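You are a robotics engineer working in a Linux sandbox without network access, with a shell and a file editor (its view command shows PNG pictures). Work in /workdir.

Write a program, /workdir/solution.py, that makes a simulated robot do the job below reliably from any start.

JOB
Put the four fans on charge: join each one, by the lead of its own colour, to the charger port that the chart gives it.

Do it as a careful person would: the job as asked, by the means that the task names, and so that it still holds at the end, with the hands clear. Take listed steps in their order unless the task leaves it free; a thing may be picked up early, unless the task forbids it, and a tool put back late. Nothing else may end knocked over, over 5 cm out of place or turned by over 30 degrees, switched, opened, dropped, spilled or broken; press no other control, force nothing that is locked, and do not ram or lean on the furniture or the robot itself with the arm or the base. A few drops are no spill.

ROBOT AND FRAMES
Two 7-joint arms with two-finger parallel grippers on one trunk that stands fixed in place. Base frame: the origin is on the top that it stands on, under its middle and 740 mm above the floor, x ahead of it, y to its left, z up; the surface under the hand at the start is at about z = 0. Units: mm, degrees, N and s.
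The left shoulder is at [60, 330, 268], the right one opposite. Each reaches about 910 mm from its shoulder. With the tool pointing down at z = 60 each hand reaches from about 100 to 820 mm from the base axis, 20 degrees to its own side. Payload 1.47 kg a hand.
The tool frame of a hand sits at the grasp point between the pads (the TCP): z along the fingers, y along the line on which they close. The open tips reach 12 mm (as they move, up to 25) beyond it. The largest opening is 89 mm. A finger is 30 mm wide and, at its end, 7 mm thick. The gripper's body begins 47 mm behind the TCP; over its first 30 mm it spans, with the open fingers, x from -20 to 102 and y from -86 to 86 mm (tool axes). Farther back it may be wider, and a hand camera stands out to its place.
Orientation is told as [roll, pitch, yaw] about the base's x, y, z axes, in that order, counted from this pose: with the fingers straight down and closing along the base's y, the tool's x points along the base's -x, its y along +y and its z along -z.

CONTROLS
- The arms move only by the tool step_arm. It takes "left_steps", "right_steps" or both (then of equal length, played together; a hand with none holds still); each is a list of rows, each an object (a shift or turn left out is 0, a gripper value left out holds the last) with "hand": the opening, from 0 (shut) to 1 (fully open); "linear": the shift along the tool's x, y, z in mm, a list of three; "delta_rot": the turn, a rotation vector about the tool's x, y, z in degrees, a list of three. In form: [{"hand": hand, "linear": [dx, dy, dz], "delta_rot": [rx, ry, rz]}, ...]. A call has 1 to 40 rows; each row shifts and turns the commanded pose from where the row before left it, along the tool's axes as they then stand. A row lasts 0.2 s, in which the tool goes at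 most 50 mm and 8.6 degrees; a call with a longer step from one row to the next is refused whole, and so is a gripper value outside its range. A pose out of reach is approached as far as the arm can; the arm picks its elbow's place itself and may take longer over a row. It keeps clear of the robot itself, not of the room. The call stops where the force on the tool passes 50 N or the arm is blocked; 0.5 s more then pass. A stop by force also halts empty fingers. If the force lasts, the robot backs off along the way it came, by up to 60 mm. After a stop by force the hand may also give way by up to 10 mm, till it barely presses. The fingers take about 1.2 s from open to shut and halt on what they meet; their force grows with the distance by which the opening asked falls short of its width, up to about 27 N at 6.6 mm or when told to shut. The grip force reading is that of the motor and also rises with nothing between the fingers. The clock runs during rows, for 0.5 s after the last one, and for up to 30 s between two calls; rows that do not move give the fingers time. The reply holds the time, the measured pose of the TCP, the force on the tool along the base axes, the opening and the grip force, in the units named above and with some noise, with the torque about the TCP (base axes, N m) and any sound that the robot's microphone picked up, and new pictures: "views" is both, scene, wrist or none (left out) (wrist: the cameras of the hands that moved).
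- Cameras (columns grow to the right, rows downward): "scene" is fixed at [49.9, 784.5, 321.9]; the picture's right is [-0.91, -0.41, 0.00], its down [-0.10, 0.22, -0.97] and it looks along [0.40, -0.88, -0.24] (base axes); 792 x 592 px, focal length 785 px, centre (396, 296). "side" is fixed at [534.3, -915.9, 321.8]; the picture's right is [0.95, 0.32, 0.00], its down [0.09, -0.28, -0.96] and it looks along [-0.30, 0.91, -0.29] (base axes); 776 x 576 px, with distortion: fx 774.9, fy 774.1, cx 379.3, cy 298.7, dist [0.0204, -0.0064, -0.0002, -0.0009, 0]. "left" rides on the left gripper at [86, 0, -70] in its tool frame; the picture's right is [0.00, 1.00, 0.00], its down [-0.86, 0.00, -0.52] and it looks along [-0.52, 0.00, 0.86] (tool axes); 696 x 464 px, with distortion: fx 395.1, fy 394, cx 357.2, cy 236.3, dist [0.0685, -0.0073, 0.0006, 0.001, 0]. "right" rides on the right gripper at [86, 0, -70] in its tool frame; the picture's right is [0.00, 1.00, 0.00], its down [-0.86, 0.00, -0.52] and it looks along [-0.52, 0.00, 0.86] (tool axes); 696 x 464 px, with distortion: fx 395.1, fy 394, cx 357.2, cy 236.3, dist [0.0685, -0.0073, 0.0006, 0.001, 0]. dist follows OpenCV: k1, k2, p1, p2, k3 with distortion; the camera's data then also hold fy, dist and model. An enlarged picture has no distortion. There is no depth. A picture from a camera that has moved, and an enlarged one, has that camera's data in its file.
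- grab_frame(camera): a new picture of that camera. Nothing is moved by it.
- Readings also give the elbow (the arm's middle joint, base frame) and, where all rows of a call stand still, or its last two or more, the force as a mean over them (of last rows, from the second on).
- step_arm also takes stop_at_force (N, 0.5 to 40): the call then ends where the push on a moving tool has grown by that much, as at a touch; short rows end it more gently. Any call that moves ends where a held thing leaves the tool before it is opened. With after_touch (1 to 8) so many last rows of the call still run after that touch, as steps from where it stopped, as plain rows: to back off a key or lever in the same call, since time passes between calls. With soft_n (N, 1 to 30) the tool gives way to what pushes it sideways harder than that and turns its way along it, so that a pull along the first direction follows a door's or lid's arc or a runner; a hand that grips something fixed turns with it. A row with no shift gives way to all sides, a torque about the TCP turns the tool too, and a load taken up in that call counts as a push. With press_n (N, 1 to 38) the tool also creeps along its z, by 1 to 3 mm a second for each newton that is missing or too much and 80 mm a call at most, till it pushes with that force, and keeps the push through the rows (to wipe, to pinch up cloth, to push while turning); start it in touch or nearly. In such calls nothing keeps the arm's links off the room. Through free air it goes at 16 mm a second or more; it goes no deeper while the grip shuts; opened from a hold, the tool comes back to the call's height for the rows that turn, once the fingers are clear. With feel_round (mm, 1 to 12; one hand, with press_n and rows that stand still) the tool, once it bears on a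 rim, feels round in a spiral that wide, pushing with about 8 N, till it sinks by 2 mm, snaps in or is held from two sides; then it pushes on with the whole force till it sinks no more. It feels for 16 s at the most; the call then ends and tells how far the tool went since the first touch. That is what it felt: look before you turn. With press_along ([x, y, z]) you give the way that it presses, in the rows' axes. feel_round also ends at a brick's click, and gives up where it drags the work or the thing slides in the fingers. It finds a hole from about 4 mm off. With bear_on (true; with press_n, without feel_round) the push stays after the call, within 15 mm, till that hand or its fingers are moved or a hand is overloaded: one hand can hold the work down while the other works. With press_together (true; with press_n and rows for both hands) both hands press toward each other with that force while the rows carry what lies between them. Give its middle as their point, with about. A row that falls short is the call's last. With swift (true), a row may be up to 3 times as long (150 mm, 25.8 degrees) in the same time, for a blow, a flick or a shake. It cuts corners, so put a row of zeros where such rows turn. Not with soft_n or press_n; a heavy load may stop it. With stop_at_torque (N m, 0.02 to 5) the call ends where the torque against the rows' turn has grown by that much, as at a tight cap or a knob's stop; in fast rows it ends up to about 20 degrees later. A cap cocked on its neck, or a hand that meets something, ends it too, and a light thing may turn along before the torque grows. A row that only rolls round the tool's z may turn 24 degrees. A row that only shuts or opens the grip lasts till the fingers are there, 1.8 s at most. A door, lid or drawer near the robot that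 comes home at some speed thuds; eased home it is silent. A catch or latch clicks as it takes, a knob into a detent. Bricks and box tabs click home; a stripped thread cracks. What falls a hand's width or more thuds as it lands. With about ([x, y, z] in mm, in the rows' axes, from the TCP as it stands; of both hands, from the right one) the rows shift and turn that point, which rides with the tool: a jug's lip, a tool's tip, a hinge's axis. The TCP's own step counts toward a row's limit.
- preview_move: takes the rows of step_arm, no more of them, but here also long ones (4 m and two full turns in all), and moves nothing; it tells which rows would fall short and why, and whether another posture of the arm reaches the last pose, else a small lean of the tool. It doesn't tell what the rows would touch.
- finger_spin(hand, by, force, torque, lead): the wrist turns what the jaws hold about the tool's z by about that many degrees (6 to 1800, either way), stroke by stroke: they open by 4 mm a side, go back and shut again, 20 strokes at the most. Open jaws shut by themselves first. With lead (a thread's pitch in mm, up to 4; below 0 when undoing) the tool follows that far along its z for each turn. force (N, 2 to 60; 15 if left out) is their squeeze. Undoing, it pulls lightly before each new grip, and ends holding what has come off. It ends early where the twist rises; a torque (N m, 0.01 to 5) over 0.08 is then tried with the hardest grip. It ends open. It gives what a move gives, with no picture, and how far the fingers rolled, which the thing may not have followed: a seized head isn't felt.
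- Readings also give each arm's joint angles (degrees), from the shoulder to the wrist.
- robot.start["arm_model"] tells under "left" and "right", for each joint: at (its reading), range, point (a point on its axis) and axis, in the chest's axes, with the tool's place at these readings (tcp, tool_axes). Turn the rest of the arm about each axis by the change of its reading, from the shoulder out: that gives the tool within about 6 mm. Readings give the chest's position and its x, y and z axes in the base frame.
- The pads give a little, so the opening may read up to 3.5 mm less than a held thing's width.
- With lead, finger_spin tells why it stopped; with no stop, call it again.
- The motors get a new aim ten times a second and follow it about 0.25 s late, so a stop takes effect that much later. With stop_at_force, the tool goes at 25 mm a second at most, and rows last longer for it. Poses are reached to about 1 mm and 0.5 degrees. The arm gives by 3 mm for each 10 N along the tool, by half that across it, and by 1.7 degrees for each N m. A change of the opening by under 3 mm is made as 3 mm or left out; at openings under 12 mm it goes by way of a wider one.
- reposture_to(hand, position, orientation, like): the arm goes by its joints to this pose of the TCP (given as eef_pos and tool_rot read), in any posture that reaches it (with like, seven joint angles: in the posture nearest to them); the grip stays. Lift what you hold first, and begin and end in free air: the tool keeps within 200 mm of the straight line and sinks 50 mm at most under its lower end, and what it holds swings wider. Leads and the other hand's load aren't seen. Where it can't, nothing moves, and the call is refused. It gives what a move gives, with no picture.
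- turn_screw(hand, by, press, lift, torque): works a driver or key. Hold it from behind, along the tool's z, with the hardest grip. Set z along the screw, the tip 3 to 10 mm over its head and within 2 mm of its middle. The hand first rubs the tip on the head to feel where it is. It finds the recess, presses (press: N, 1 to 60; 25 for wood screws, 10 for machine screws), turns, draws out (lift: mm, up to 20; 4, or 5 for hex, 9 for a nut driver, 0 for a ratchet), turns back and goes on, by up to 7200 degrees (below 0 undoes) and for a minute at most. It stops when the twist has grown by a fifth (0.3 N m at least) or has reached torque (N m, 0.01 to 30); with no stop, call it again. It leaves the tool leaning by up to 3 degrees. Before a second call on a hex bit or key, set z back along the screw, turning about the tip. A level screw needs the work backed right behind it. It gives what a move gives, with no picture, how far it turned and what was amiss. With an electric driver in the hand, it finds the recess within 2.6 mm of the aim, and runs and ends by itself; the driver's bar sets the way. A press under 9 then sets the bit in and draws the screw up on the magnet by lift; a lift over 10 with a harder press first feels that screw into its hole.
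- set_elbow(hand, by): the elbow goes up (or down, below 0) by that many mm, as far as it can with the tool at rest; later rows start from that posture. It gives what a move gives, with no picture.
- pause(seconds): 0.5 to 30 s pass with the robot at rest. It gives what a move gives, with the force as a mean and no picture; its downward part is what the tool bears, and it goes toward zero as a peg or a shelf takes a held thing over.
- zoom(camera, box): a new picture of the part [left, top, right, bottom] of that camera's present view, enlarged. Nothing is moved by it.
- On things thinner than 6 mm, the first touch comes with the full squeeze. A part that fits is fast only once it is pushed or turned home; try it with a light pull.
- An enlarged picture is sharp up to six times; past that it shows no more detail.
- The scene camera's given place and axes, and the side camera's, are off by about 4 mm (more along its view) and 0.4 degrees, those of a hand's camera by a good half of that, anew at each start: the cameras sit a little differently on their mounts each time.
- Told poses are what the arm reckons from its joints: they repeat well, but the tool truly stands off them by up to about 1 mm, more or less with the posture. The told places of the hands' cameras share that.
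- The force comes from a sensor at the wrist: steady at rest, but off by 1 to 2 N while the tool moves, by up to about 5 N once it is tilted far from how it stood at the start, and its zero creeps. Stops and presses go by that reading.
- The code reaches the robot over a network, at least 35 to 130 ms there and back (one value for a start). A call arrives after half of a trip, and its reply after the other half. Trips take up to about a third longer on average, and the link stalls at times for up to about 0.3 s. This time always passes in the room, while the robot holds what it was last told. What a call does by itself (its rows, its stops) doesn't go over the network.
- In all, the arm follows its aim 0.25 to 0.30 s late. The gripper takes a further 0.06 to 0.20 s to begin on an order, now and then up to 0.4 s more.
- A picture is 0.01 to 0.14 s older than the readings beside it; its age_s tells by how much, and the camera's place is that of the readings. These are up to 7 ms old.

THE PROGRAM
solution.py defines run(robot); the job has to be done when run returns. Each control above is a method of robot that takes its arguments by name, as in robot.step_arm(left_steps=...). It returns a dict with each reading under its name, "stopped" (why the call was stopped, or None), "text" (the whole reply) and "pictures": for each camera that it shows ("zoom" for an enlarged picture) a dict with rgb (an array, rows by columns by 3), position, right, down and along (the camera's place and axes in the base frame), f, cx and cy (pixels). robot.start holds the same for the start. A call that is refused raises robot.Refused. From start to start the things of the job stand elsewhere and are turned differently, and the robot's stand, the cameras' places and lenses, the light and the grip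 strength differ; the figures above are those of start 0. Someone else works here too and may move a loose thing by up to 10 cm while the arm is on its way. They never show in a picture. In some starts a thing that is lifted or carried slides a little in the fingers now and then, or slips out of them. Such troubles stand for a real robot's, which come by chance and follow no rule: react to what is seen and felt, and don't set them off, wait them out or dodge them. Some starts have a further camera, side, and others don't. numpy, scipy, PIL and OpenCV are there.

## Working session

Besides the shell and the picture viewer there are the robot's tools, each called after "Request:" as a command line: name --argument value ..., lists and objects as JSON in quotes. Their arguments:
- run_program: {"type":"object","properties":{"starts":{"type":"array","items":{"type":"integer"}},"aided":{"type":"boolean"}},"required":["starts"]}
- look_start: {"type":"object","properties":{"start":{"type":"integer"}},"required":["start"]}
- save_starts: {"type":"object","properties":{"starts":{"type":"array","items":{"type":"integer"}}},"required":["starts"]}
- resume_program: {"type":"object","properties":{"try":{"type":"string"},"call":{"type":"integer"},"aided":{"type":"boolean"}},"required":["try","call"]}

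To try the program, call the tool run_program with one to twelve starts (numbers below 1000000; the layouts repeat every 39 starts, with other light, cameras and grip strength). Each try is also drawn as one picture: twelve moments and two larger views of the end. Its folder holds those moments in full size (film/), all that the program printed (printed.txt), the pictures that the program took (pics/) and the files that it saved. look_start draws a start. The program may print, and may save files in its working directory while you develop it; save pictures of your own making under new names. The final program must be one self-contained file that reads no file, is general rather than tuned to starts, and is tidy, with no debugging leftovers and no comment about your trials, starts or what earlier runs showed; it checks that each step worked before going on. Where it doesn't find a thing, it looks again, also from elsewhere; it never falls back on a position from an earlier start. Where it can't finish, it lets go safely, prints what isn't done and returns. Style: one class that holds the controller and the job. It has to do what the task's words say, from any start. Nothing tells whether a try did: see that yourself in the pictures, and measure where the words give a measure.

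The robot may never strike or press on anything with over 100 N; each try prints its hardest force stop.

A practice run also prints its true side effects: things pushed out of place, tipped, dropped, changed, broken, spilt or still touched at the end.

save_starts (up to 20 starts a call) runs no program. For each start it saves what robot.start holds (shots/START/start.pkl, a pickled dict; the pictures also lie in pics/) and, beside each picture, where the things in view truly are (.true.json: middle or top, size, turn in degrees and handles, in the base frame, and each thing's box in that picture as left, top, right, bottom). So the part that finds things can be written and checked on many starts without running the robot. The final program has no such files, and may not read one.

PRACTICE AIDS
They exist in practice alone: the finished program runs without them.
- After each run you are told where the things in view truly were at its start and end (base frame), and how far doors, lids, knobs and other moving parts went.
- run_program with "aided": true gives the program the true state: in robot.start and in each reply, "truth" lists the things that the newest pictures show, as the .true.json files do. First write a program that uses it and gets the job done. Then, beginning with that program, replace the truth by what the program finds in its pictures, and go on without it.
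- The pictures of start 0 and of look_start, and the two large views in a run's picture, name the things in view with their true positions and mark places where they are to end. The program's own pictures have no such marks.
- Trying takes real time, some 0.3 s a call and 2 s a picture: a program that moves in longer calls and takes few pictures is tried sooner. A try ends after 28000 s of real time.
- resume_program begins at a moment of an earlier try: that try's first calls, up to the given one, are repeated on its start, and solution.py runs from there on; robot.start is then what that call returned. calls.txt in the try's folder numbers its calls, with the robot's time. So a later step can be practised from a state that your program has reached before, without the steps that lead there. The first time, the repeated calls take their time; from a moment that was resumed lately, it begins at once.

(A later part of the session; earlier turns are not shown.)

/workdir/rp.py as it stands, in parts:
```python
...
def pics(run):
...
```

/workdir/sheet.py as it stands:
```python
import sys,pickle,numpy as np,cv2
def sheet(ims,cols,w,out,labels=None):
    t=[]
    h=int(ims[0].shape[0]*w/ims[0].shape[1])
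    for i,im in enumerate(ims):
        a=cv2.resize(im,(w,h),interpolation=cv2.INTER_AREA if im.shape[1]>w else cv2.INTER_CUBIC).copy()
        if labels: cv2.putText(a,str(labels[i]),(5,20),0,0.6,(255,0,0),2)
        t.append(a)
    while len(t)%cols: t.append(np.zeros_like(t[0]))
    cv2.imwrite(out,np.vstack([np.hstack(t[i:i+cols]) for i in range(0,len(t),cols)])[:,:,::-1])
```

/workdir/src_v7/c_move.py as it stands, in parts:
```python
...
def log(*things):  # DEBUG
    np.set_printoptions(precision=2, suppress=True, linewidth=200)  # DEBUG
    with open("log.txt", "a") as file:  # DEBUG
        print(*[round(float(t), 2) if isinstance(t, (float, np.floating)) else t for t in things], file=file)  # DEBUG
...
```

```bash
cd /workdir; sed -n 380,740p src/d_job.py
```

```text
        self.lift(hand, 1.5)
        self.let_go(0, PICK_HOVER)

    def let_go(self, back, up):
        """Opens the fingers, draws them back along themselves and lifts the hand."""
        held, self.held = self.held, None
        self.set_opening(held.hand, held.across + 9)
        withdrawn = shifted(self.pose(held.hand), [0, 0, -back])
        self.glide(held.hand, withdrawn, step=15)
        self.glide(held.hand, raised(withdrawn, up), step=25)

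    # -----------------------------------------------------------------------------------------
    # Putting a plug in

    def over(self, socket, height, offset=(0.0, 0.0)):
        """The tool's pose that has the held plug so high over its home, turned as it is now.

        The offset is given aside and along the camera's depth.
        """
        axes, held = self.pose(self.held.hand).axes, shifted(self.held, [0, -offset[0], -offset[1]])
        return raised(max(seated_tools(socket, held), key=lambda tool: np.trace(axes.T @ tool.axes)), height)

    def locate(self, socket):
        """The socket where the lines of sight to its slot meet; whether it was seen, and seen with no lead on it."""
        hand, sights, found, crossed, clear = self.held.hand, [], socket, False, False
        for height, aside in ((SOCKET_HOVER, 0), (40, 0), (75, 25), (75, -25)):
            if self.glide(hand, shifted(self.over(found, height), [0, aside, 0]), stop_at_force=10):
                return changed(socket, seen=False, crossed=False)
            reach = 4 if any(sight.support > 0.85 for sight in sights) else 12
            view = self.close_up(hand, found.place, reach + 12)
            slot = find_slot(view, found, reach)
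            covered = bool(leads_on(view, slot or found))
            crossed, clear = crossed or covered, clear or bool(slot and slot.support > 0.85 and not covered)
            log("   slot", slot and (slot.place, np.degrees(heading_of(slot.axes[:, 0])).round(1), slot.contrast.round(2), slot.support.round(2)), covered)  # DEBUG
            if slot:
                sights.append(changed(slot, ray=unit(slot.place - view.place)))
                best = max(sights, key=lambda sight: sight.support)
                sights = [sight for sight in sights if np.linalg.norm(sight.place - best.place) < 3]
                found = changed(slot if slot.support > 0.85 else found, place=meeting_point(sights, socket.place))
            if clear and sum(sight.support for sight in sights) > 1.65:
                break
        log("   socket", found.place, crossed and not clear)  # DEBUG
        self.glide(hand, self.over(found, 40), stop_at_force=10)
        return changed(found, seen=bool(sights), crossed=crossed and not clear)

    def nose_over(self, socket, height, offset=(0.0, 0.0)):
        """The tool's pose that has the held plug's nose so high over the socket's rim."""
        return self.over(socket, PLUGS[socket.kind].nose + height, offset)

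    def free_run(self, socket, height, way, most):
        """How far this way the nose can go from this height over the slot, as a shift."""
        start, runs = self.nose_over(socket, height), np.arange(0.0, most + 1, 2)
        shifts = runs[:, None] * way
        room = np.minimum(self.hand_room(start.place + shifts, start.axes, self.held.across),
                          distance_to(self.obstacles(), socket.place + shifts + UP * (8 + height)) - 7)
        return way * np.clip(runs[room < 0].min(initial=np.inf) - 2, 0, most)

    def sweep(self, socket, angle):
        """Draws the plug's nose just over the slot along this line, to push off a lead that lies on it."""
        hand, skim = self.held.hand, self.nose_over(socket, 0)
        run = max((self.free_run(socket, 1, way * level(angle), 30) for way in (1, -1)), key=np.linalg.norm)
        start = moved(skim, self.free_run(socket, 1, -np.sign(run @ level(angle)) * level(angle), 12))
        self.settle(hand, raised(start, 10))
        touched = self.glide(hand, raised(start, -2.5), step=1, stop_at_force=2.5)
        height = self.pose(hand).place[2] - skim.place[2] + 1.0 if touched else 1.0
        self.glide(hand, raised(start, height), still=2)
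        self.glide(hand, moved(skim, run + UP * height), step=3, stop_at_force=4)
        log("   sweep", run, touched, height, self.pose(hand).place - skim.place, self.force(hand))  # DEBUG
        self.lift(hand, 12)

    def stir(self, socket):
        """Takes the nose once round the slot, to push away a lead that would be pinched under the plug."""
        hand, skim = self.held.hand, self.nose_over(socket, 1.5)
        runs = [self.free_run(socket, 1.5, socket.axes @ level(angle), 12) for angle in np.radians([90, 180, 270, 0, 90])]
        self.settle(hand, self.nose_over(socket, NOSE_HOVER))
        for shift in [np.zeros(3), *runs, np.zeros(3)]:
            if self.glide(hand, moved(skim, shift), step=3, stop_at_force=4):
                log("   stir stopped", shift, self.pose(hand).place - skim.place)  # DEBUG
                break
        self.lift(hand, NOSE_HOVER - 1.5)

    def leads_under(self, socket):
        """Brings the nose just over the slot; tells the colours of the leads that then lie in the plug's way."""
        self.settle(self.held.hand, self.nose_over(socket, NOSE_HOVER))
        view = self.close_up(self.held.hand, socket.place, 20)
        slot = find_slot(view, socket, 5) or socket
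        log("      own", leads_on(view, slot), socket.kind == "small" and own_lead_on(view, slot))  # DEBUG
        return leads_on(view, slot) | ({socket.colour} if socket.kind == "small" and own_lead_on(view, slot) else set())

    def come_down(self, socket):
        """Brings the nose just over the slot and clears that; tells the colours of the leads that stay on it.

        If the plug's own lead falls there, the plug comes down beside it and then across, so that it trails.
        """
        hand, low = self.held.hand, self.nose_over(socket, NOSE_HOVER)
        key = other_end(self.held.key)
        end = self.sockets[key].place if key in self.seated else self.last_seen.get(key, self.held.as_it_lay.place)
        asides = [self.free_run(socket, NOSE_HOVER + 2, socket.axes @ level(angle), 70)
                  for angle in np.radians([90, -90, 135, -135, 45, -45])]
        asides = sorted((aside for aside in asides if np.linalg.norm(aside) > 25), key=lambda aside: aside @ (socket.place - end))
        for aside in [None, *asides[:4]]:
            if aside is not None:
                beside = moved(low, aside + UP * 2)
                self.glide(hand, self.over(socket, SOCKET_HOVER), stop_at_force=10)
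                if not self.in_straight_reach(hand, [beside])[0]:
                    continue
                log("   aside", aside)  # DEBUG
                if self.glide(hand, moved(self.over(socket, SOCKET_HOVER), aside), stop_at_force=6) or self.glide(hand, beside, stop_at_force=6):
                    continue
            if socket.kind == "large" and not self.leads_under(socket):
                return set()
            self.stir(socket)
            leads = self.leads_under(socket)
            if socket.colour not in leads:
                break
        return leads

    def feed(self, depth, unloaded, line=None):
        """Moves the held plug down by so much while giving way sideways; tells the push on it then.

        The arm bends aside under the push, which would cock a plug that has entered its socket; so
        the tool is steered back over the line, a place that it had, if one is given.
        """
        hand, now = self.held.hand, self.pose(self.held.hand)
        give = np.clip(0.2 * (self.force(hand) - unloaded), -0.7, 0.7)
        if line is not None:
            give = np.clip(give + 1.2 * (line - now.place), -1.2, 1.2)
        self.glide(hand, moved(now, [give[0], give[1], -depth]), still=2)
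        log("      feed", depth, self.pose(hand).place - self.aim.place, self.force(hand) - unloaded, "SNAP" * self.heard("snap"))  # DEBUG
        return (self.force(hand) - unloaded)[2]

    def ease_off(self, unloaded, height=-np.inf):
        """Draws the hand back until it hardly pushes and is above the height; tells the push that is left."""
        hand = self.held.hand
        push = (self.force(hand) - unloaded)[2]
        for _ in range(20):
            if push < 1.5 and self.pose(hand).place[2] > height:
                break
            push = self.feed(-np.clip(0.3 * push, 2.0 if np.isfinite(height) else 1.0, 4.0), unloaded)
        return push

    def press_home(self, unloaded, line):
        """Takes a plug that has caught in its socket short of home higher up, and pushes it the rest of the way."""
        hand = self.held.hand
        for limit in (4.0, SEATING_FORCE + 6):
            for _ in range(25):
                if self.feed(1.0, unloaded, line) > limit or self.heard("snap"):
                    break
            snapped = self.heard("snap")
            self.ease_off(unloaded)
            if snapped:
                return
            self.set_opening(hand, self.held.across + 4)
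            self.lift(hand, 3)
            self.set_opening(hand, 0)
        self.jammed.add(self.held.key)

    def push(self, socket, offset, height, rim_error):
        """Feels from this height over the rim whether the nose enters, and if so pushes it home.

        A socket yields under the nose and its rim does not. Tells whether the plug is in, whether
        something lay in its way, and how high over the rim it first met anything.
        """
        hand, rim = self.held.hand, self.nose_over(socket, 0, offset)
        self.aim = self.over(socket, 0)  # DEBUG
        if self.settle(hand, raised(rim, height)):
            return False, True, height
        unloaded, pushes, heights, snapped, line = self.force(hand), [0.0], [height], False, None
        log("   push", offset, self.pose(hand).place - self.aim.place)  # DEBUG

        def height_at(push):
            return np.interp(push, np.maximum.accumulate(pushes), heights)

        while not snapped and pushes[-1] < SEATING_FORCE and heights[-1] > -15 and len(pushes) < 55:
            if line is None and pushes[-1] > PROBING_FORCE:
                if height_at(2.0) - height_at(PROBING_FORCE) < 1.0 or height_at(2.0) > rim_error:
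                    break
                line = self.pose(hand).place
            pushes.append(self.feed(2.0 if heights[-1] > 3 and max(pushes) < 1 else 1.0, unloaded, line))
            heights.append(self.pose(hand).place[2] - rim.place[2])
            snapped = self.heard("snap")
        met, stiff = height_at(2.0), max(pushes) >= SEATING_FORCE
        left = self.ease_off(unloaded, -np.inf if snapped else rim.place[2] + max(met, 0) + 1)
        log("   pushed", offset, snapped, met, met - height_at(PROBING_FORCE), max(pushes), heights[-1], self.pose(hand).place - self.aim.place, left)  # DEBUG
        caught = not snapped and max(pushes) > 14 and left < -1.0
        if caught:
            self.press_home(unloaded, line)
        return snapped or caught, met > rim_error or stiff and met - heights[-1] > 2.5, met

    def seat(self, socket, rim_error):
        """Feels for the slot around where it was seen; tells whether the plug is in, or else was blocked."""
        hand, height = self.held.hand, NOSE_HOVER
        for probe in PROBES + [0, self.depth_error[hand]]:
            is_in, blocked, met = self.push(socket, probe, height, rim_error)
            if is_in:
                found = (self.pose(hand).place - self.over(socket, 0).place) @ compose(self.pose(hand), self.held).axes[:, 2]
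                self.depth_error[hand] += 0.6 * np.clip(found - self.depth_error[hand], -2, 2)
                log("   depth", found, self.depth_error)  # DEBUG
            if is_in or blocked:
                return is_in
            height = max(met, 0) + 2
        self.picture(hand)  # DEBUG
        raise Setback("it did not find its way in")

    def insert(self, key):
        """Takes the held plug to its socket, clears that if need be, pushes the plug home and lets go."""
        held, hand = self.held, self.held.hand
        self.check_hold()
        if not self.travel(hand, *joined(self.seat_postures(hand, held, held.grip))):
            raise Setback("its socket could not be reached")
        patient = self.balked.count(key) < 2
        for swept in range(MOST_SWEEPS + 1):
            socket, anyhow = self.locate(self.sockets[key]), swept == MOST_SWEEPS and not patient
            if socket.seen and (anyhow or not socket.crossed):
                self.check_hold()
                leads = self.come_down(socket)
                if patient and key[0] in leads:
                    break
                if (anyhow or leads <= {key[0]}) and self.seat(socket, 1.2 + 0.6 * swept):
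                    self.sockets[key] = socket
                    self.seated.add(key)
                    return self.let_go(55, 65)
            if swept == MOST_SWEEPS or not (socket.seen or socket.crossed):
                break
            for angle in (45, 135):
                self.sweep(socket, heading_of(socket.axes[:, 0]) + np.radians(angle + 45 * swept))
        if socket.seen or socket.crossed:
            self.balked.append(key)
            raise Setback("a lead kept lying on its socket")
        self.put_back()
        self.survey([key[0]] if key[1] == "small" else [], charger=key[1] == "large")
        raise Setback("its socket was not where it had been")

    def put_back(self):
        """Takes the held plug back to where it was picked, and lays it down near there."""
        hand = self.held.hand
        self.lift(hand, max(170 - self.pose(hand).place[2], 0))
        self.travel(hand, self.held.posture[None], np.zeros(1))
        self.lay_down()

    # -----------------------------------------------------------------------------------------
    # The job

    def bring_out(self, key, plug):
        """Lays a plug that lies awkwardly or out of sight elsewhere, taking it by any grip or by its lead."""
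        def things():
            if plug:
                yield from (plug, neck_of(plug))
            yield from self.pieces_of_lead(key)

        for thing in things():
            if not self.went_wrong(thing):
                self.mishaps.append(body_middle(thing))
                with suppress(Awkward):
                    self.take(key, thing)
                    return self.lay_down()
        self.mishaps.clear()

    def connect(self, key):
        """Makes one attempt to put the plug into its socket."""
        plug = self.search(key)
        try:
            if plug is None:
                raise Awkward("it was not found")
            self.take(key, plug, for_socket=True)
        except Awkward as why:
            log("   awkward", why)  # DEBUG
            self.bring_out(key, plug)
            raise
        self.insert(key)

    def inspect(self):
        """Looks at the sockets, and counts a plug as loose again if its slot is bare."""
        self.popped = False
        middle = np.mean([socket.place for socket in self.sockets.values()], 0)
        for aside in (60, -60):
            point = middle + [70, aside, 0]
            hand = hand_near(point)
            if self.look_at(hand, point, 420, slant=np.radians(20)) is None:
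                continue
            for key in sorted(self.seated):
                view = self.close_up(hand, self.sockets[key].place, 30)
                slot = find_slot(view, self.sockets[key], 4)
                log("   inspect", key, slot and (slot.contrast, slot.support))  # DEBUG
                if slot and slot.support > 0.85:
                    self.seated.remove(key)

    def ways_in(self, key, seated):
        """How many hands can easily put the plug in while these others are in their sockets."""
        self.seated, before = seated, self.seated
        plug = lying_plug(*key, True, np.zeros(3), 0.0)
        count = sum(any((joined(self.seat_postures(hand, plug, grip))[1] < EASY_COST).any() for grip in seating_grips(plug))
                    for hand in HANDS)
        self.seated = before
        return count

    def order_of_leads(self):
        """The colours in their order: first those that the other plugs would hem in, then the inner fans."""
        middle = np.mean([fan.place for fan in self.fans.values()], 0)
        hemmed_in = {key[0] for key in self.sockets
                     if (count := self.ways_in(key, set(self.sockets) - {key})) < len(HANDS) and count < self.ways_in(key, set())}
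        return sorted(COLOURS, key=lambda colour: (colour not in hemmed_in, np.linalg.norm(self.fans[colour].place - middle)))

    def connect_all(self, setbacks):
        """Joins lead after lead, each at its fan first; a stubborn plug has to wait for the others."""
        order = self.order_of_leads()
        log("order", order)  # DEBUG
        while True:
            keys = [key for key in self.sockets if key not in self.seated and len(setbacks[key]) < MOST_ATTEMPTS]
            if not keys:
                return
            key = min(keys, key=lambda key: (len(setbacks[key]) // 4, order.index(key[0]), key[1] == "large"))
            log("==", key, self.calls, self.state["time"], time.process_time())  # DEBUG
            try:
                self.connect(key)
                setbacks[key].append("it came out again")
            except Exception as why:
                log("SETBACK", key, why)  # DEBUG
                if not isinstance(why, Setback): import traceback; traceback.print_exc(file=sys.stdout)  # DEBUG
                setbacks[key].append(str(why))
                with suppress(Setback):
                    if self.held:
                        self.put_back()
            if self.popped or len(self.seated) == len(self.sockets):
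                self.inspect()

    def run(self):
        setbacks = {(colour, kind): [] for colour in COLOURS for kind in PLUGS}
        try:
            for hand in HANDS:
                self.calibrate(hand)
            self.survey(COLOURS, charger=True)
            self.connect_all(setbacks)
        except Exception as why:
            print(f"Stopped: {why}.")
            import traceback; traceback.print_exc(file=sys.stdout)  # DEBUG
            with suppress(Setback):
                if self.held:
                    self.set_down()
        except KeyboardInterrupt:  # DEBUG
            return print("TIMEOUT", [(c[0] + k[0], (c, k) in self.seated, [w[:18] for w in r]) for (c, k), r in setbacks.items() if len(r) > 1 or (c, k) not in self.seated])  # DEBUG
        for hand in HANDS:
            self.go_home(hand)
        for (colour, kind), reasons in setbacks.items():
            if (colour, kind) not in self.seated:
                print(f"Not done: the {kind} {colour} plug is not in its socket; {(reasons or ['it was not tried'])[-1]}.")
            elif (colour, kind) in self.jammed:
                print(f"Not done: the {kind} {colour} plug is caught in its socket short of home.")
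        if len(self.seated - self.jammed) == len(setbacks):
            print("All four fans are on charge.")
        print([(c[0] + k[0], r[:-1]) for (c, k), r in setbacks.items() if len(r) > 1])  # DEBUG


def run(robot):
    FanCharging(robot).run()
```

```bash
cd /workdir; cat kl.sh; cat pk.py; cat rp.py; ls runs | tail -15; ls runs/032_start140; grep -n "==\|pushed\|inspect\|heard\|own\|socket" runs/032_start140/log.txt | cut -c1-220 | tail -70
```

```text
#!/bin/sh
# usage: kl.sh run_start from_call to_call [extra-grep-v]
awk -v a=$2 -v b=$3 '/^==/{t=$(NF-1)} t>=a && t<=b' runs/$1/log.txt | grep -v "^      pic\|^      at\|   seen\|stopped in row .* the force on the tool changed${4:+\|$4}" | sed 's/np.float64//g;s/np.float32//g;s/array//g;s/  */ /g' | cut -c1-170 | uniq
# pk.py RUN_startS KEY(e.g. ps) COLS W [first] [count]: pictures taken during attempts at that plug, with the log line after each
import sys,re,glob,cv2
from sheet import sheet
d='runs/'+sys.argv[1]; want=sys.argv[2]; first=int(sys.argv[5]) if len(sys.argv)>5 else 0; count=int(sys.argv[6]) if len(sys.argv)>6 else 12
fs=[f for f in sorted(glob.glob(d+'/pics/*.png'),key=lambda f:int(f.split('/')[-1].split('_')[0])) if not f.split('/')[-1].startswith('000')]
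L=open(d+'/log.txt').read().split('\n'); k=0; key=''; out=[]
for i,l in enumerate(L):
    if l.startswith('=='): key=''.join(x[0] for x in re.findall(r"'(\w+)'",l))
    if l.startswith('      pic'):
        if key==want and k<len(fs): out.append((fs[k],(L[i+1].split() or [''])[0]))
        k+=1
print(len(out)); out=out[first:first+count]
sheet([cv2.imread(f)[:,:,::-1] for f,_ in out],int(sys.argv[3]),int(sys.argv[4]),'v/o.png',[f"{first+j} {f.split('/')[-1][:3]} {t}" for j,(f,t) in enumerate(out)])
# replay of a run's pictures as views
import glob,json,re,cv2,numpy as np,solution as S
def pics(run):
    d='runs/'+run
    fs=[f for f in sorted(glob.glob(d+'/pics/*.png'),key=lambda f:int(f.split('/')[-1].split('_')[0])) if not f.split('/')[-1].startswith('000')]
    L=open(d+'/log.txt').read().split('\n'); k=0; key=None; gains={}
    for l in L:
        if l.startswith('mount'): gains[l.split()[1]]=np.float32(re.findall(r'\[(.*?)\]',l)[-1].split())
    for i,l in enumerate(L):
        if l.startswith('=='): key=tuple(re.findall(r"'(\w+)'",l))
        if l.startswith('      pic'):
            if k>=len(fs): return
            hand=l.split()[2]; rest=l.split('cam ')[1]; j=rest.index(']')+1
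            nxt=next((x for x in L[i+1:] if not x.startswith('      #')),'')
            yield S.Record(file=fs[k],hand=hand,place=np.array(eval(rest[:j])),axes=np.array(eval(rest[j:])),key=key,next=nxt,gains=gains.get(hand,np.ones(3,np.float32)),line=i)
            k+=1
def view(p,gain=1.0):
    j=json.load(open(p.file[:-3]+'json')); j['rgb']=cv2.imread(p.file)[:,:,::-1]
    j.setdefault('right',[1,0,0]); j.setdefault('along',[0,0,1]); j.setdefault('position',[0,0,0])
    v=S.as_view(j); rgb=np.minimum(v.rgb*np.float32(gain),1)
    return S.changed(v,rgb=np.minimum(rgb*p.gains,p.gains.min()),place=p.place,axes=p.axes)
def level(run,hand):
    im=cv2.imread(f'runs/{run}/pics/000_{hand}.png'); hsv=cv2.cvtColor(im,cv2.COLOR_BGR2HSV)
    m=(hsv[...,0]>70)&(hsv[...,0]<88)&(hsv[...,1]>90)
    return np.median(im[m][:,1])
029_start88
029_start94
031_start94
032_start133
032_start140
032_start146
032_start156
032_start161
032_start169
032_start172
032_start177
032_start211
032_start250
032_start289
032_start94
calls.txt
film
film.png
log.txt
pics
printed.txt
solution.py
44:== ('pink', 'small') 42 63.5 17.63
69:   socket [432.21 308.29  42.25] False
73:      own set() False
89:      # 104 step_arm ['heard: snap'] None
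93:   pushed [0. 0.] True 0.2 1.59 14.2 -7.39 [-1.49 -0.1  -0.39] 0.0
95:== ('pink', 'large') 109 164.6 23.65
121:   socket [272.54 203.37  30.2 ] False
125:      own set() False
141:      # 166 step_arm ['heard: snap'] None
144:   pushed [ 0.   -0.89] True -1.74 1.47 13.7 -9.59 [-1.2   0.29 -0.49] 0.1
146:== ('teal', 'small') 170 254.8 29.56
172:== ('teal', 'small') 204 322.4 47.13
206:   socket [431.97 202.24  42.19] False
210:      own set() False
226:      # 285 step_arm ['heard: snap'] None
230:   pushed [ 0.   -1.08] True 0.2 1.71 13.2 -6.9 [-1.13 -0.4  -0.2 ] 0.2
232:== ('teal', 'large') 290 432.8 55.67
268:== ('teal', 'large') 339 524.8 82.31
297:   socket [272.23 239.14  29.96] False
301:      own set() False
318:      # 402 step_arm ['heard: snap'] None
321:   pushed [ 0.   -1.11] True -0.85 1.87 15.4 -9.5 [-0.86  0.94 -0.4 ] 0.5
323:== ('yellow', 'small') 406 610.3 87.82
363:   socket [430.99  96.72  42.27] False
367:      own set() False
388:      # 500 step_arm ['heard: snap'] None
394:   pushed [0. 0.] True -0.12 1.69 15.6 -7.74 [ 0.74 -0.51 -0.84] 1.1
396:== ('yellow', 'large') 507 757.1 103.95
448:== ('yellow', 'large') 575 870.7 133.11
556:   socket [270.58  59.56  30.33] False
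560:      own set() False
579:      # 741 step_arm ['heard: snap'] None
584:   pushed [ 0.   -0.44] True -0.0 2.06 14.9 -8.5 [-1.49  0.18  0.6 ] -0.4
586:== ('blue', 'small') 747 1120.7 163.4
618:== ('blue', 'small') 790 1203.8 191.38
674:== ('blue', 'small') 869 1328.3 220.98
706:   socket [431.16  -9.29  42.03] False
710:      own set() True
715:      own set() True
718:      own {'yellow'} True
721:      own set() False
732:   pushed [0.   0.72] False -0.77 -0.03 8.4 -0.74 [-1.29 -0.67  7.56] -0.1
743:   pushed [0.   1.92] False -0.84 -0.1 8.2 -0.74 [-2.19 -0.57  8.96] -0.1
759:      # 1012 step_arm ['heard: snap'] None
765:   pushed [ 0.   -0.48] True -0.12 1.79 14.9 -6.64 [-0.29 -0.57  1.86] 0.3
767:== ('blue', 'large') 1019 1557.2 231.18
812:   socket [270.65 131.48  30.37] False
816:      own set() False
837:      # 1108 step_arm ['heard: snap'] None
841:   pushed [0.   0.46] True -2.03 1.81 15.2 -10.51 [-0.12 -0.32 -1.31] 0.8
849:   inspect ('blue', 'large') None
851:   inspect ('blue', 'small') None
853:   inspect ('pink', 'large') None
855:   inspect ('pink', 'small') None
857:   inspect ('teal', 'large') None
859:   inspect ('teal', 'small') None
861:   inspect ('yellow', 'large') None
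863:   inspect ('yellow', 'small') None
867:   inspect ('blue', 'large') None
869:   inspect ('blue', 'small') None
871:   inspect ('pink', 'large') None
873:   inspect ('pink', 'small') None
875:   inspect ('teal', 'large') None
877:   inspect ('teal', 'small') None
879:   inspect ('yellow', 'large') None
881:   inspect ('yellow', 'small') None
```

```bash
cd /workdir; sed -n 700,768p runs/032_start140/log.txt | grep -v "^      pic\|^      at" | cut -c1-200; cat runs/032_start140/printed.txt | cut -c1-300 | head -60; python - <<'E'
import rp,cv2
from sheet import sheet
P=[p for p in rp.pics('032_start140') if 'inspect' in p.next]
sheet([cv2.imread(p.file)[:,:,::-1] for p in P],4,400,'v/o.png',[p.next[10:40] for p in P])
E
```

```text
   slot (array([431.02,  -9.35,  42.2 ]), np.float64(0.4), np.float32(0.83), np.float64(1.0)) False
   slot (array([430.77,  -9.05,  42.2 ]), np.float64(0.5), np.float32(0.46), np.float64(0.59)) False
   slot (array([431.22,  -9.06,  42.1 ]), np.float64(0.4), np.float32(0.58), np.float64(0.59)) False
   socket [431.16  -9.29  42.03] False
   tight [-0.1   0.06 -0.  ] 0.34 (array([-16.42,   0.17,  -0.23]), 1)
      own set() True
   aside [-49.19 -49.8   -0.  ]
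      # 936 step_arm [] stopped in row 2 (right hand): the force on the tool changed by as much as was asked; the commanded pose now lies on the row's line, as far along as t
   stir stopped [0. 0. 0.] [-0.09  0.43  0.86]
      own set() True
   aside [  0.43 -70.    -0.  ]
      own {'yellow'} True
   aside [-49.8   49.19  -0.  ]
      own set() False
   push [0.   0.72] [-1.09 -0.57 11.66]
      feed 2.0 [-1.29 -0.27 10.16] [-0.2 -0.1  0. ] 
      feed 2.0 [-1.29 -0.37  8.16] [-0.1  0.2 -0.1] 
      feed 1.0 [-1.39 -0.37  7.06] [ 0.   0.1 -0.1] 
      feed 1.0 [-1.39 -0.57  5.96] [0.  0.1 0. ] 
      feed 1.0 [-1.39 -0.47  5.66] [ 0.3 -0.2  2.6] 
      feed 1.0 [-1.19 -0.47  5.76] [-0.3 -1.6  6.1] 
      feed 1.0 [-1.19 -0.37  5.76] [-1.1 -2.5  8.4] 
      feed -2.52 [-1.09 -0.57  5.76] [0.3 0.6 3.2] 
      feed -2.0 [-1.29 -0.67  7.56] [ 0.1  0.2 -0.1] 
   pushed [0.   0.72] False -0.77 -0.03 8.4 -0.74 [-1.29 -0.67  7.56] -0.1
   push [0.   1.92] [-1.69 -0.27  8.36]
      feed 1.0 [-1.89 -0.07  7.36] [-0.1  0.1 -0.4] 
      feed 1.0 [-1.79 -0.17  6.16] [-0.2  0.3 -0.3] 
      feed 1.0 [-1.79 -0.17  5.66] [-0.2  0.1  1.7] 
      feed 1.0 [-1.79 -0.17  5.66] [-0.4 -0.2  3. ] 
      feed 1.0 [-1.99 -0.27  5.76] [-1.  -1.2  5.6] 
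      feed 1.0 [-2.09 -0.17  5.76] [-1.7 -2.2  8.2] 
      feed -2.46 [-2.39 -0.67  5.76] [ 0.1 -0.3  3.5] 
      feed -2.0 [-2.29 -0.67  6.36] [-0.1  0.2  0. ] 
      feed -2.0 [-2.19 -0.57  8.96] [-0.3  0.1 -0.1] 
   pushed [0.   1.92] False -0.84 -0.1 8.2 -0.74 [-2.19 -0.57  8.96] -0.1
   push [ 0.   -0.48] [0.21 0.03 8.66]
      feed 1.0 [0.31 0.03 7.46] [-0.1  0.   0.1] 
      feed 1.0 [0.11 0.03 6.66] [0.  0.6 1.2] 
      feed 1.0 [0.31 0.03 6.16] [-0.2  0.1  2.6] 
      feed 1.0 [0.31 0.23 5.16] [-0.4 -0.4  3.8] 
      feed 1.0 [0.21 0.43 4.86] [-0.7 -0.9  5.4] 
      feed 1.0 [0.11 0.23 4.66] [0.4 0.2 6.5] 
      feed 1.0 [0.11 0.23 4.66] [0.5 0.3 6.4] 
      feed 1.0 [0.21 0.53 4.16] [-1.8 -1.4 10. ] 
      feed 1.0 [0.11 0.43 3.16] [-0.5 -0.5  9.8] 
      feed 1.0 [0.11 0.53 2.96] [-0.9 -1.1 11.2] 
      feed 1.0 [-0.09  0.73  2.36] [-1.3 -1.6 13.1] 
      feed 1.0 [-0.09  0.63  2.26] [-1.5 -1.1 14. ] 
      feed 1.0 [0.31 0.83 1.46] [-1.7 -0.8 13.9] 
      feed 1.0 [0.21 0.53 1.06] [ 0.   0.8 13.7] 
      # 1012 step_arm ['heard: snap'] None
      feed 1.0 [-0.29  0.63 -0.14] [-0.8 -0.6 14.9] SNAP
      feed -4.0 [-0.09  0.43  1.46] [1.4 1.1 9.3] 
      feed -2.79 [-0.29 -0.07  1.66] [1.1 2.2 3.9] 
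      feed -1.17 [-0.29 -0.27  1.76] [0.2 1.7 2.6] 
      feed -1.0 [-0.29 -0.57  1.86] [0.4 2.5 0.3] 
   pushed [ 0.   -0.48] True -0.12 1.79 14.9 -6.64 [-0.29 -0.57  1.86] 0.3
   depth 0.28 {'left': np.float64(-0.9592121313901771), 'right': np.float64(0.45711839352278594)}
== ('blue', 'large') 1019 1557.2 231.18
All four fans are on charge.
[('tl', ['no hand can take it where it lies']), ('ts', ['no hand can take it where it lies']), ('yl', ['it did not lie where it had been seen']), ('bs', ['no hand can take it where it lies', 'the fingers did not close on it'])]
```

View /workdir/v/o.png

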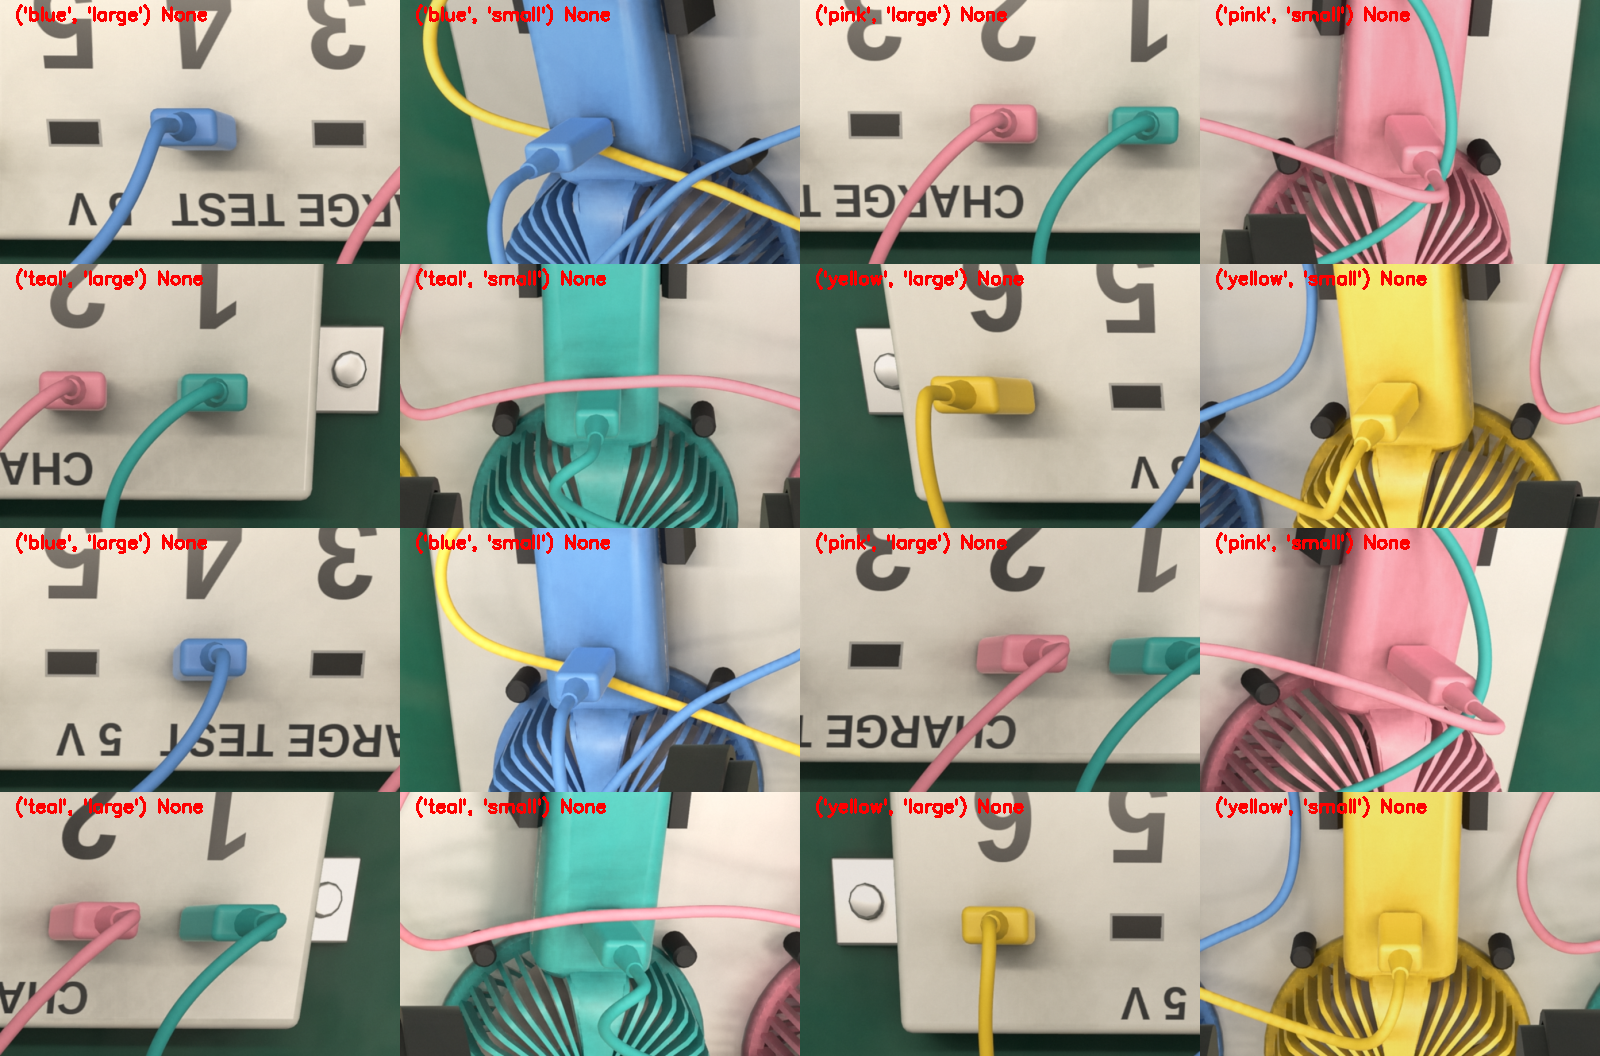

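```bash
cd /workdir; python - <<'E'
import rp,cv2
from sheet import sheet
P=[p for p in rp.pics('032_start140') if 690<p.line<725]
sheet([cv2.imread(p.file)[:,:,::-1] for p in P],3,520,'v/o.png',[p.next[3:40] for p in P])
E
```

```text
(no output)
```

View /workdir/v/o.png

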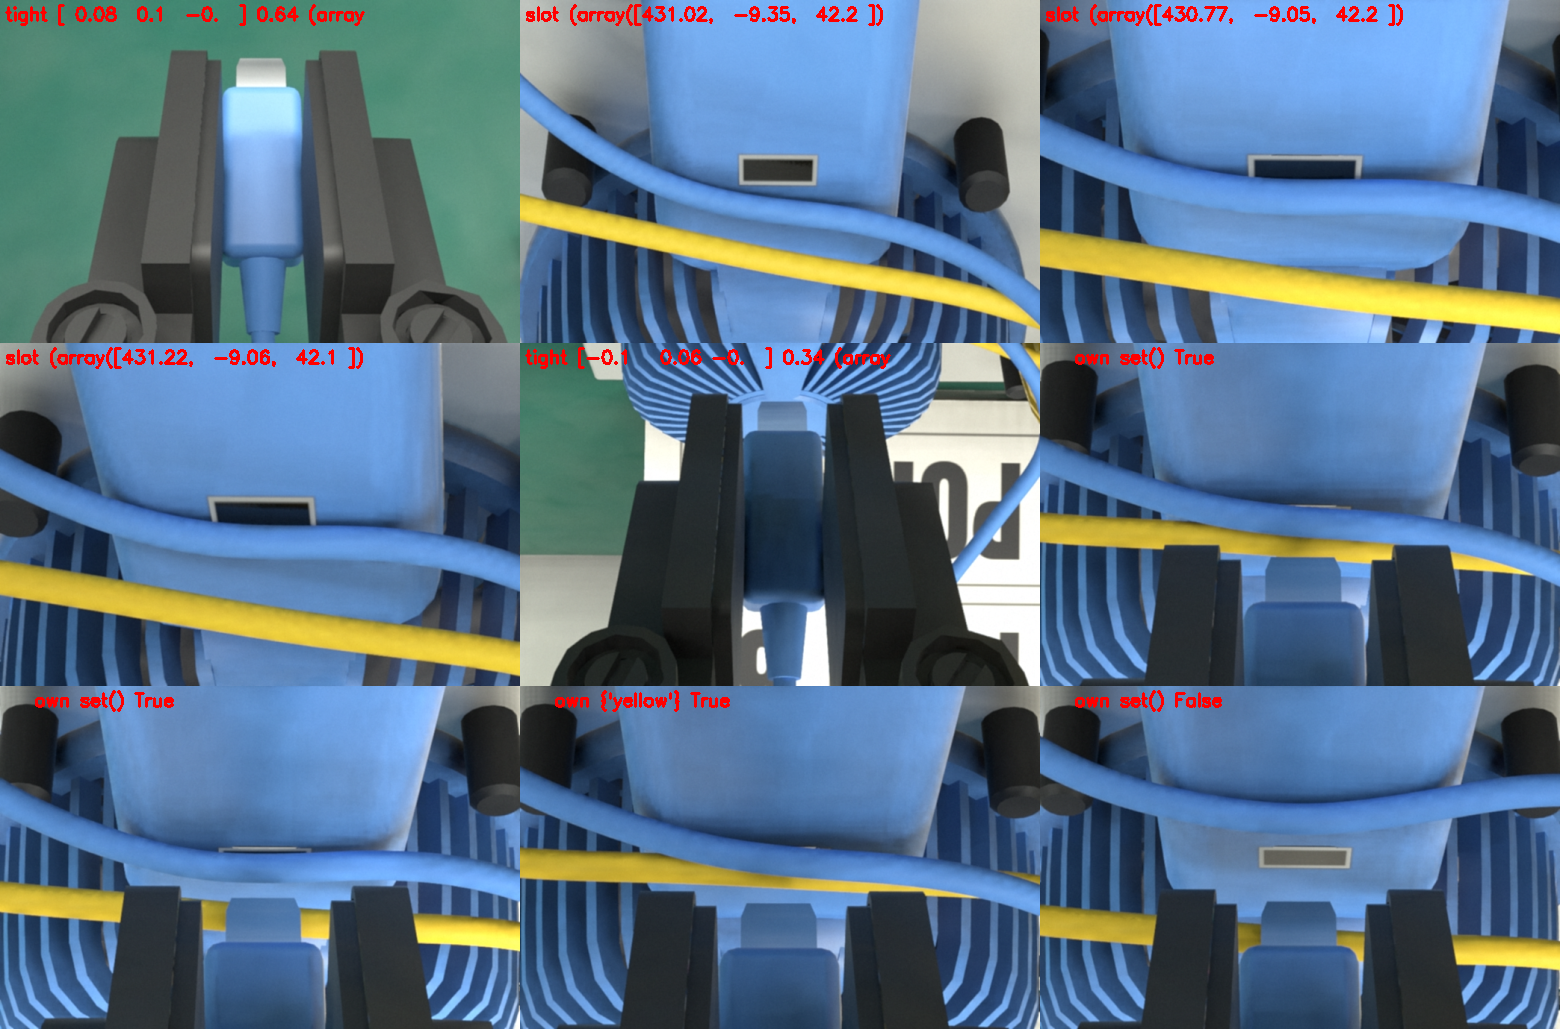

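```bash
cd /workdir; python - <<'E'
import rp,cv2
from sheet import sheet
P=[p for p in rp.pics('032_start140') if 'inspect' in p.next and 'blue' in p.next and 'small' in p.next]
ims=[cv2.imread(p.file)[:,:,::-1] for p in P]
print([i.shape for i in ims])
sheet([i[100:380,150:500] for i in ims],2,800,'v/o.png',[p.next[10:40] for p in P])
E
ls runs/032_start140/film; cat runs/032_start140/calls.txt | sed -n 1005,1022p | cut -c1-200
```

```text
[(460, 696, 3), (460, 696, 3)]
00_0s.png
01_51s.png
02_102s.png
03_163s.png
04_255s.png
05_389s.png
06_606s.png
07_750s.png
08_926s.png
09_1143s.png
10_1407s.png
11_1731s.png
1005 1540.0 s step_arm
1006 1541.2 s step_arm
1007 1542.5 s step_arm
1008 1543.7 s step_arm
1009 1544.9 s step_arm
1010 1546.2 s step_arm
1011 1547.4 s step_arm
1012 1548.6 s step_arm
1013 1549.9 s step_arm
1014 1551.1 s step_arm
1015 1552.3 s step_arm
1016 1553.6 s step_arm
1017 1554.6 s step_arm
1018 1556.0 s step_arm
1019 1557.2 s step_arm
1020 1559.0 s reposture_to
1021 1560.4 s reposture_to
1022 1561.5 s reposture_to
```

View /workdir/v/o.png

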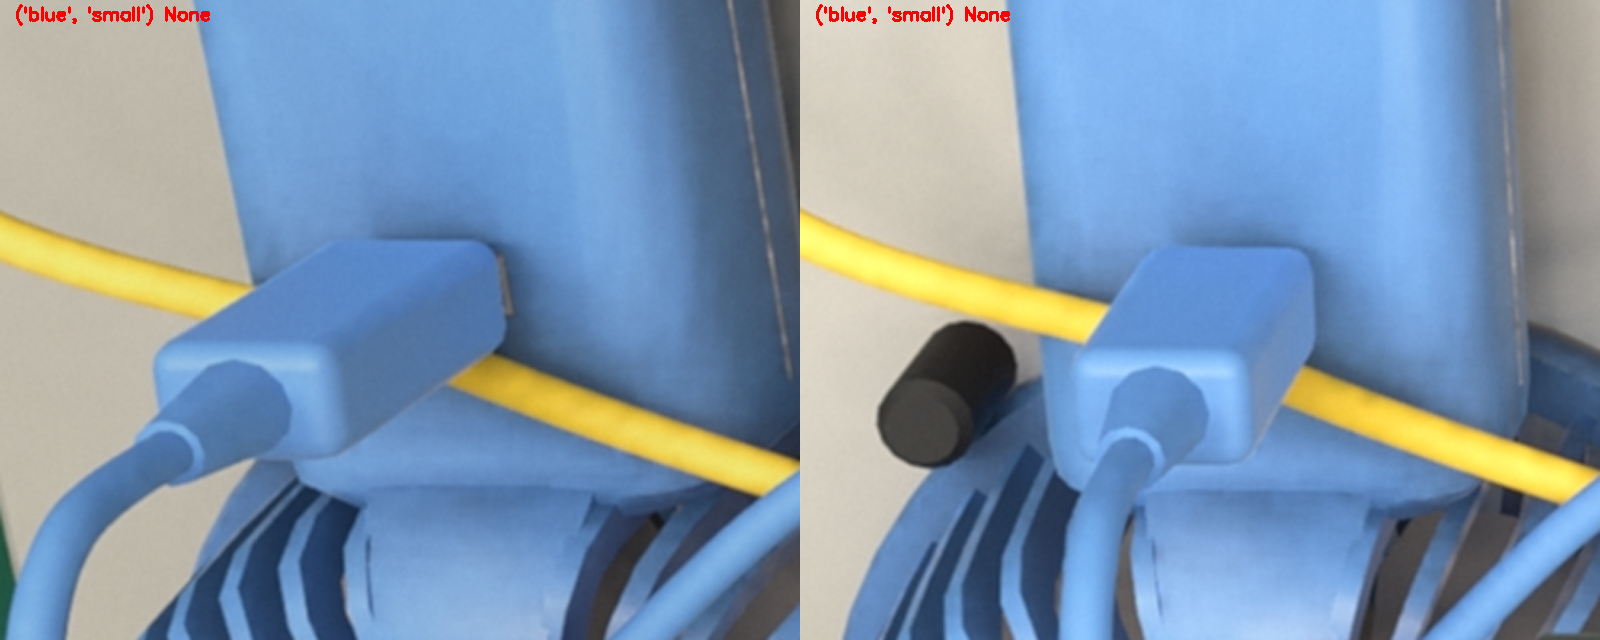

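```bash
cd /workdir; cat > m60.py <<'E'
import glob,re,numpy as np
R=[]
for f in sorted(glob.glob('runs/0[23][0-9]_start*/log.txt')):
    if int(f.split('/')[1][:3])<24: continue
    key=''
    for l in open(f):
        if l.startswith('=='): key=''.join(x[0] for x in re.findall(r"'(\w+)'",l))
        m=re.match(r"   pushed \[.*?\] True (\S+) (\S+) (\S+) (\S+) \[(.*?)\] (\S+)",l)
        if m:
            met,y,mx,h=map(float,m.groups()[:4]); z=float(m.group(5).split()[2]); nose=9 if key[1]=='l' else 6.5
            R.append((f.split('/')[1],key,met,mx,z-nose-h,z,met-(z-nose),float(m.group(6))))
print(len(R))
for k in 'ls':
    a=np.array([r[2:] for r in R if r[1][1]==k]); print(k); print(np.percentile(a,[0,1,5,50,95,99,100],axis=0).round(2))
for r in R:
    if r[4]>0.9 or r[5]>0.9 or r[6]<(7 if r[1][1]=='l' else 5.6): print(r[0],r[1],np.round(r[2:],2))
E
python m60.py
```

```text
375
l
[[-2.49 12.4   0.   -1.69  6.37 -3.7 ]
 [-2.26 12.84  0.   -1.4   6.59 -2.62]
 [-2.05 13.24  0.   -1.02  6.96 -1.1 ]
 [-1.16 14.8   0.1   0.09  7.8  -0.2 ]
 [-0.38 16.2   0.2   1.03  8.4   0.96]
 [ 0.1  18.04  0.31  1.54  8.55  1.31]
 [ 0.51 20.9   0.4   2.    8.64  1.4 ]]
s
[[-1.59 10.7  -0.3  -1.47  3.14 -1.8 ]
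 [-1.27 13.06 -0.2  -1.4   4.96 -1.26]
 [-0.8  13.5  -0.1  -1.14  5.91 -0.4 ]
 [-0.04 14.7   0.2  -0.46  6.9   0.4 ]
 [ 0.84 16.4   0.57  0.93  7.25  1.18]
 [ 1.07 18.76  0.98  1.59  7.41  1.3 ]
 [ 1.1  19.3   2.    3.98  7.68  1.4 ]]
027_start39 yl [-0.52 14.    0.1   1.31  7.17 -0.9 ]
027_start48 tl [-0.58 14.8   0.1   1.03  7.39  0.2 ]
027_start48 yl [-0.44 12.4   0.1   1.51  7.05 -0.5 ]
027_start54 ys [ 0.51 14.4   0.3   0.93  6.08  0.4 ]
027_start54 pl [-0.92 13.7   0.    1.03  7.05  1.2 ]
027_start56 pl [-1.6  13.8   0.2   0.53  6.87 -1.5 ]
027_start56 bl [-1.09 15.4   0.4   1.41  6.5   1.  ]
027_start65 pl [-1.01 14.1   0.1   0.94  7.05 -0.1 ]
027_start65 yl [-1.19 14.5   0.2   0.94  6.87  0.2 ]
027_start66 ys [ 0.7  17.    0.3   1.27  5.93  0.8 ]
028_start81 ys [-0.24 17.2   0.1   0.74  5.52  1.  ]
028_start81 tl [-1.16 12.9   0.1   0.9   6.94 -0.7 ]
028_start83 tl [ 0.51 15.    0.2   1.78  7.73 -0.4 ]
028_start84 pl [ 0.1 13.7  0.   2.   7.1 -0.2]
028_start91 ts [ 0.4  13.9   0.8   1.54  5.36  0.  ]
028_start91 yl [-1.37 13.6   0.2   0.78  6.85 -1.  ]
028_start96 pl [-1.85 13.    0.1   0.32  6.83 -0.3 ]
028_start96 ys [ 0.7  19.1   0.    1.52  5.68  0.8 ]
028_start99 ts [ 0.22 16.4   0.5   1.53  5.19  0.6 ]
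029_start101 pl [-1.88 14.    0.2   0.27  6.85 -0.2 ]
029_start117 ps [ 0.67 12.8   0.4   0.93  6.24  0.3 ]
029_start119 bl [-0.36 13.8   0.    1.39  7.25  0.3 ]
029_start130 ts [-0.62 13.3   0.3   0.84  5.04  0.9 ]
029_start130 ys [ 0.29 18.2   0.    1.29  5.5   0.2 ]
029_start133 ts [ 1.1  16.4   0.8   1.07  6.53 -0.9 ]
029_start133 tl [-0.61 13.5   0.1   1.    7.39  0.4 ]
029_start143 pl [-1.17 15.1   0.1   0.85  6.98  1.3 ]
032_start140 bs [-0.12 14.9   2.    1.86  4.52  0.3 ]
032_start146 tl [-0.21 14.9   0.1   1.17  7.62 -0.2 ]
032_start156 yl [-1.47 13.3   0.2   1.16  6.37 -0.4 ]
032_start169 yl [-0.85 14.4   0.1   1.23  6.92 -0.2 ]
032_start169 ts [ 0.1  15.8   0.3   1.54  5.06  0.5 ]
032_start177 yl [-1.43 12.4   0.1   0.97  6.6   0.1 ]
032_start211 ts [ 0.62 15.5   2.    3.98  3.14  0.3 ]
```

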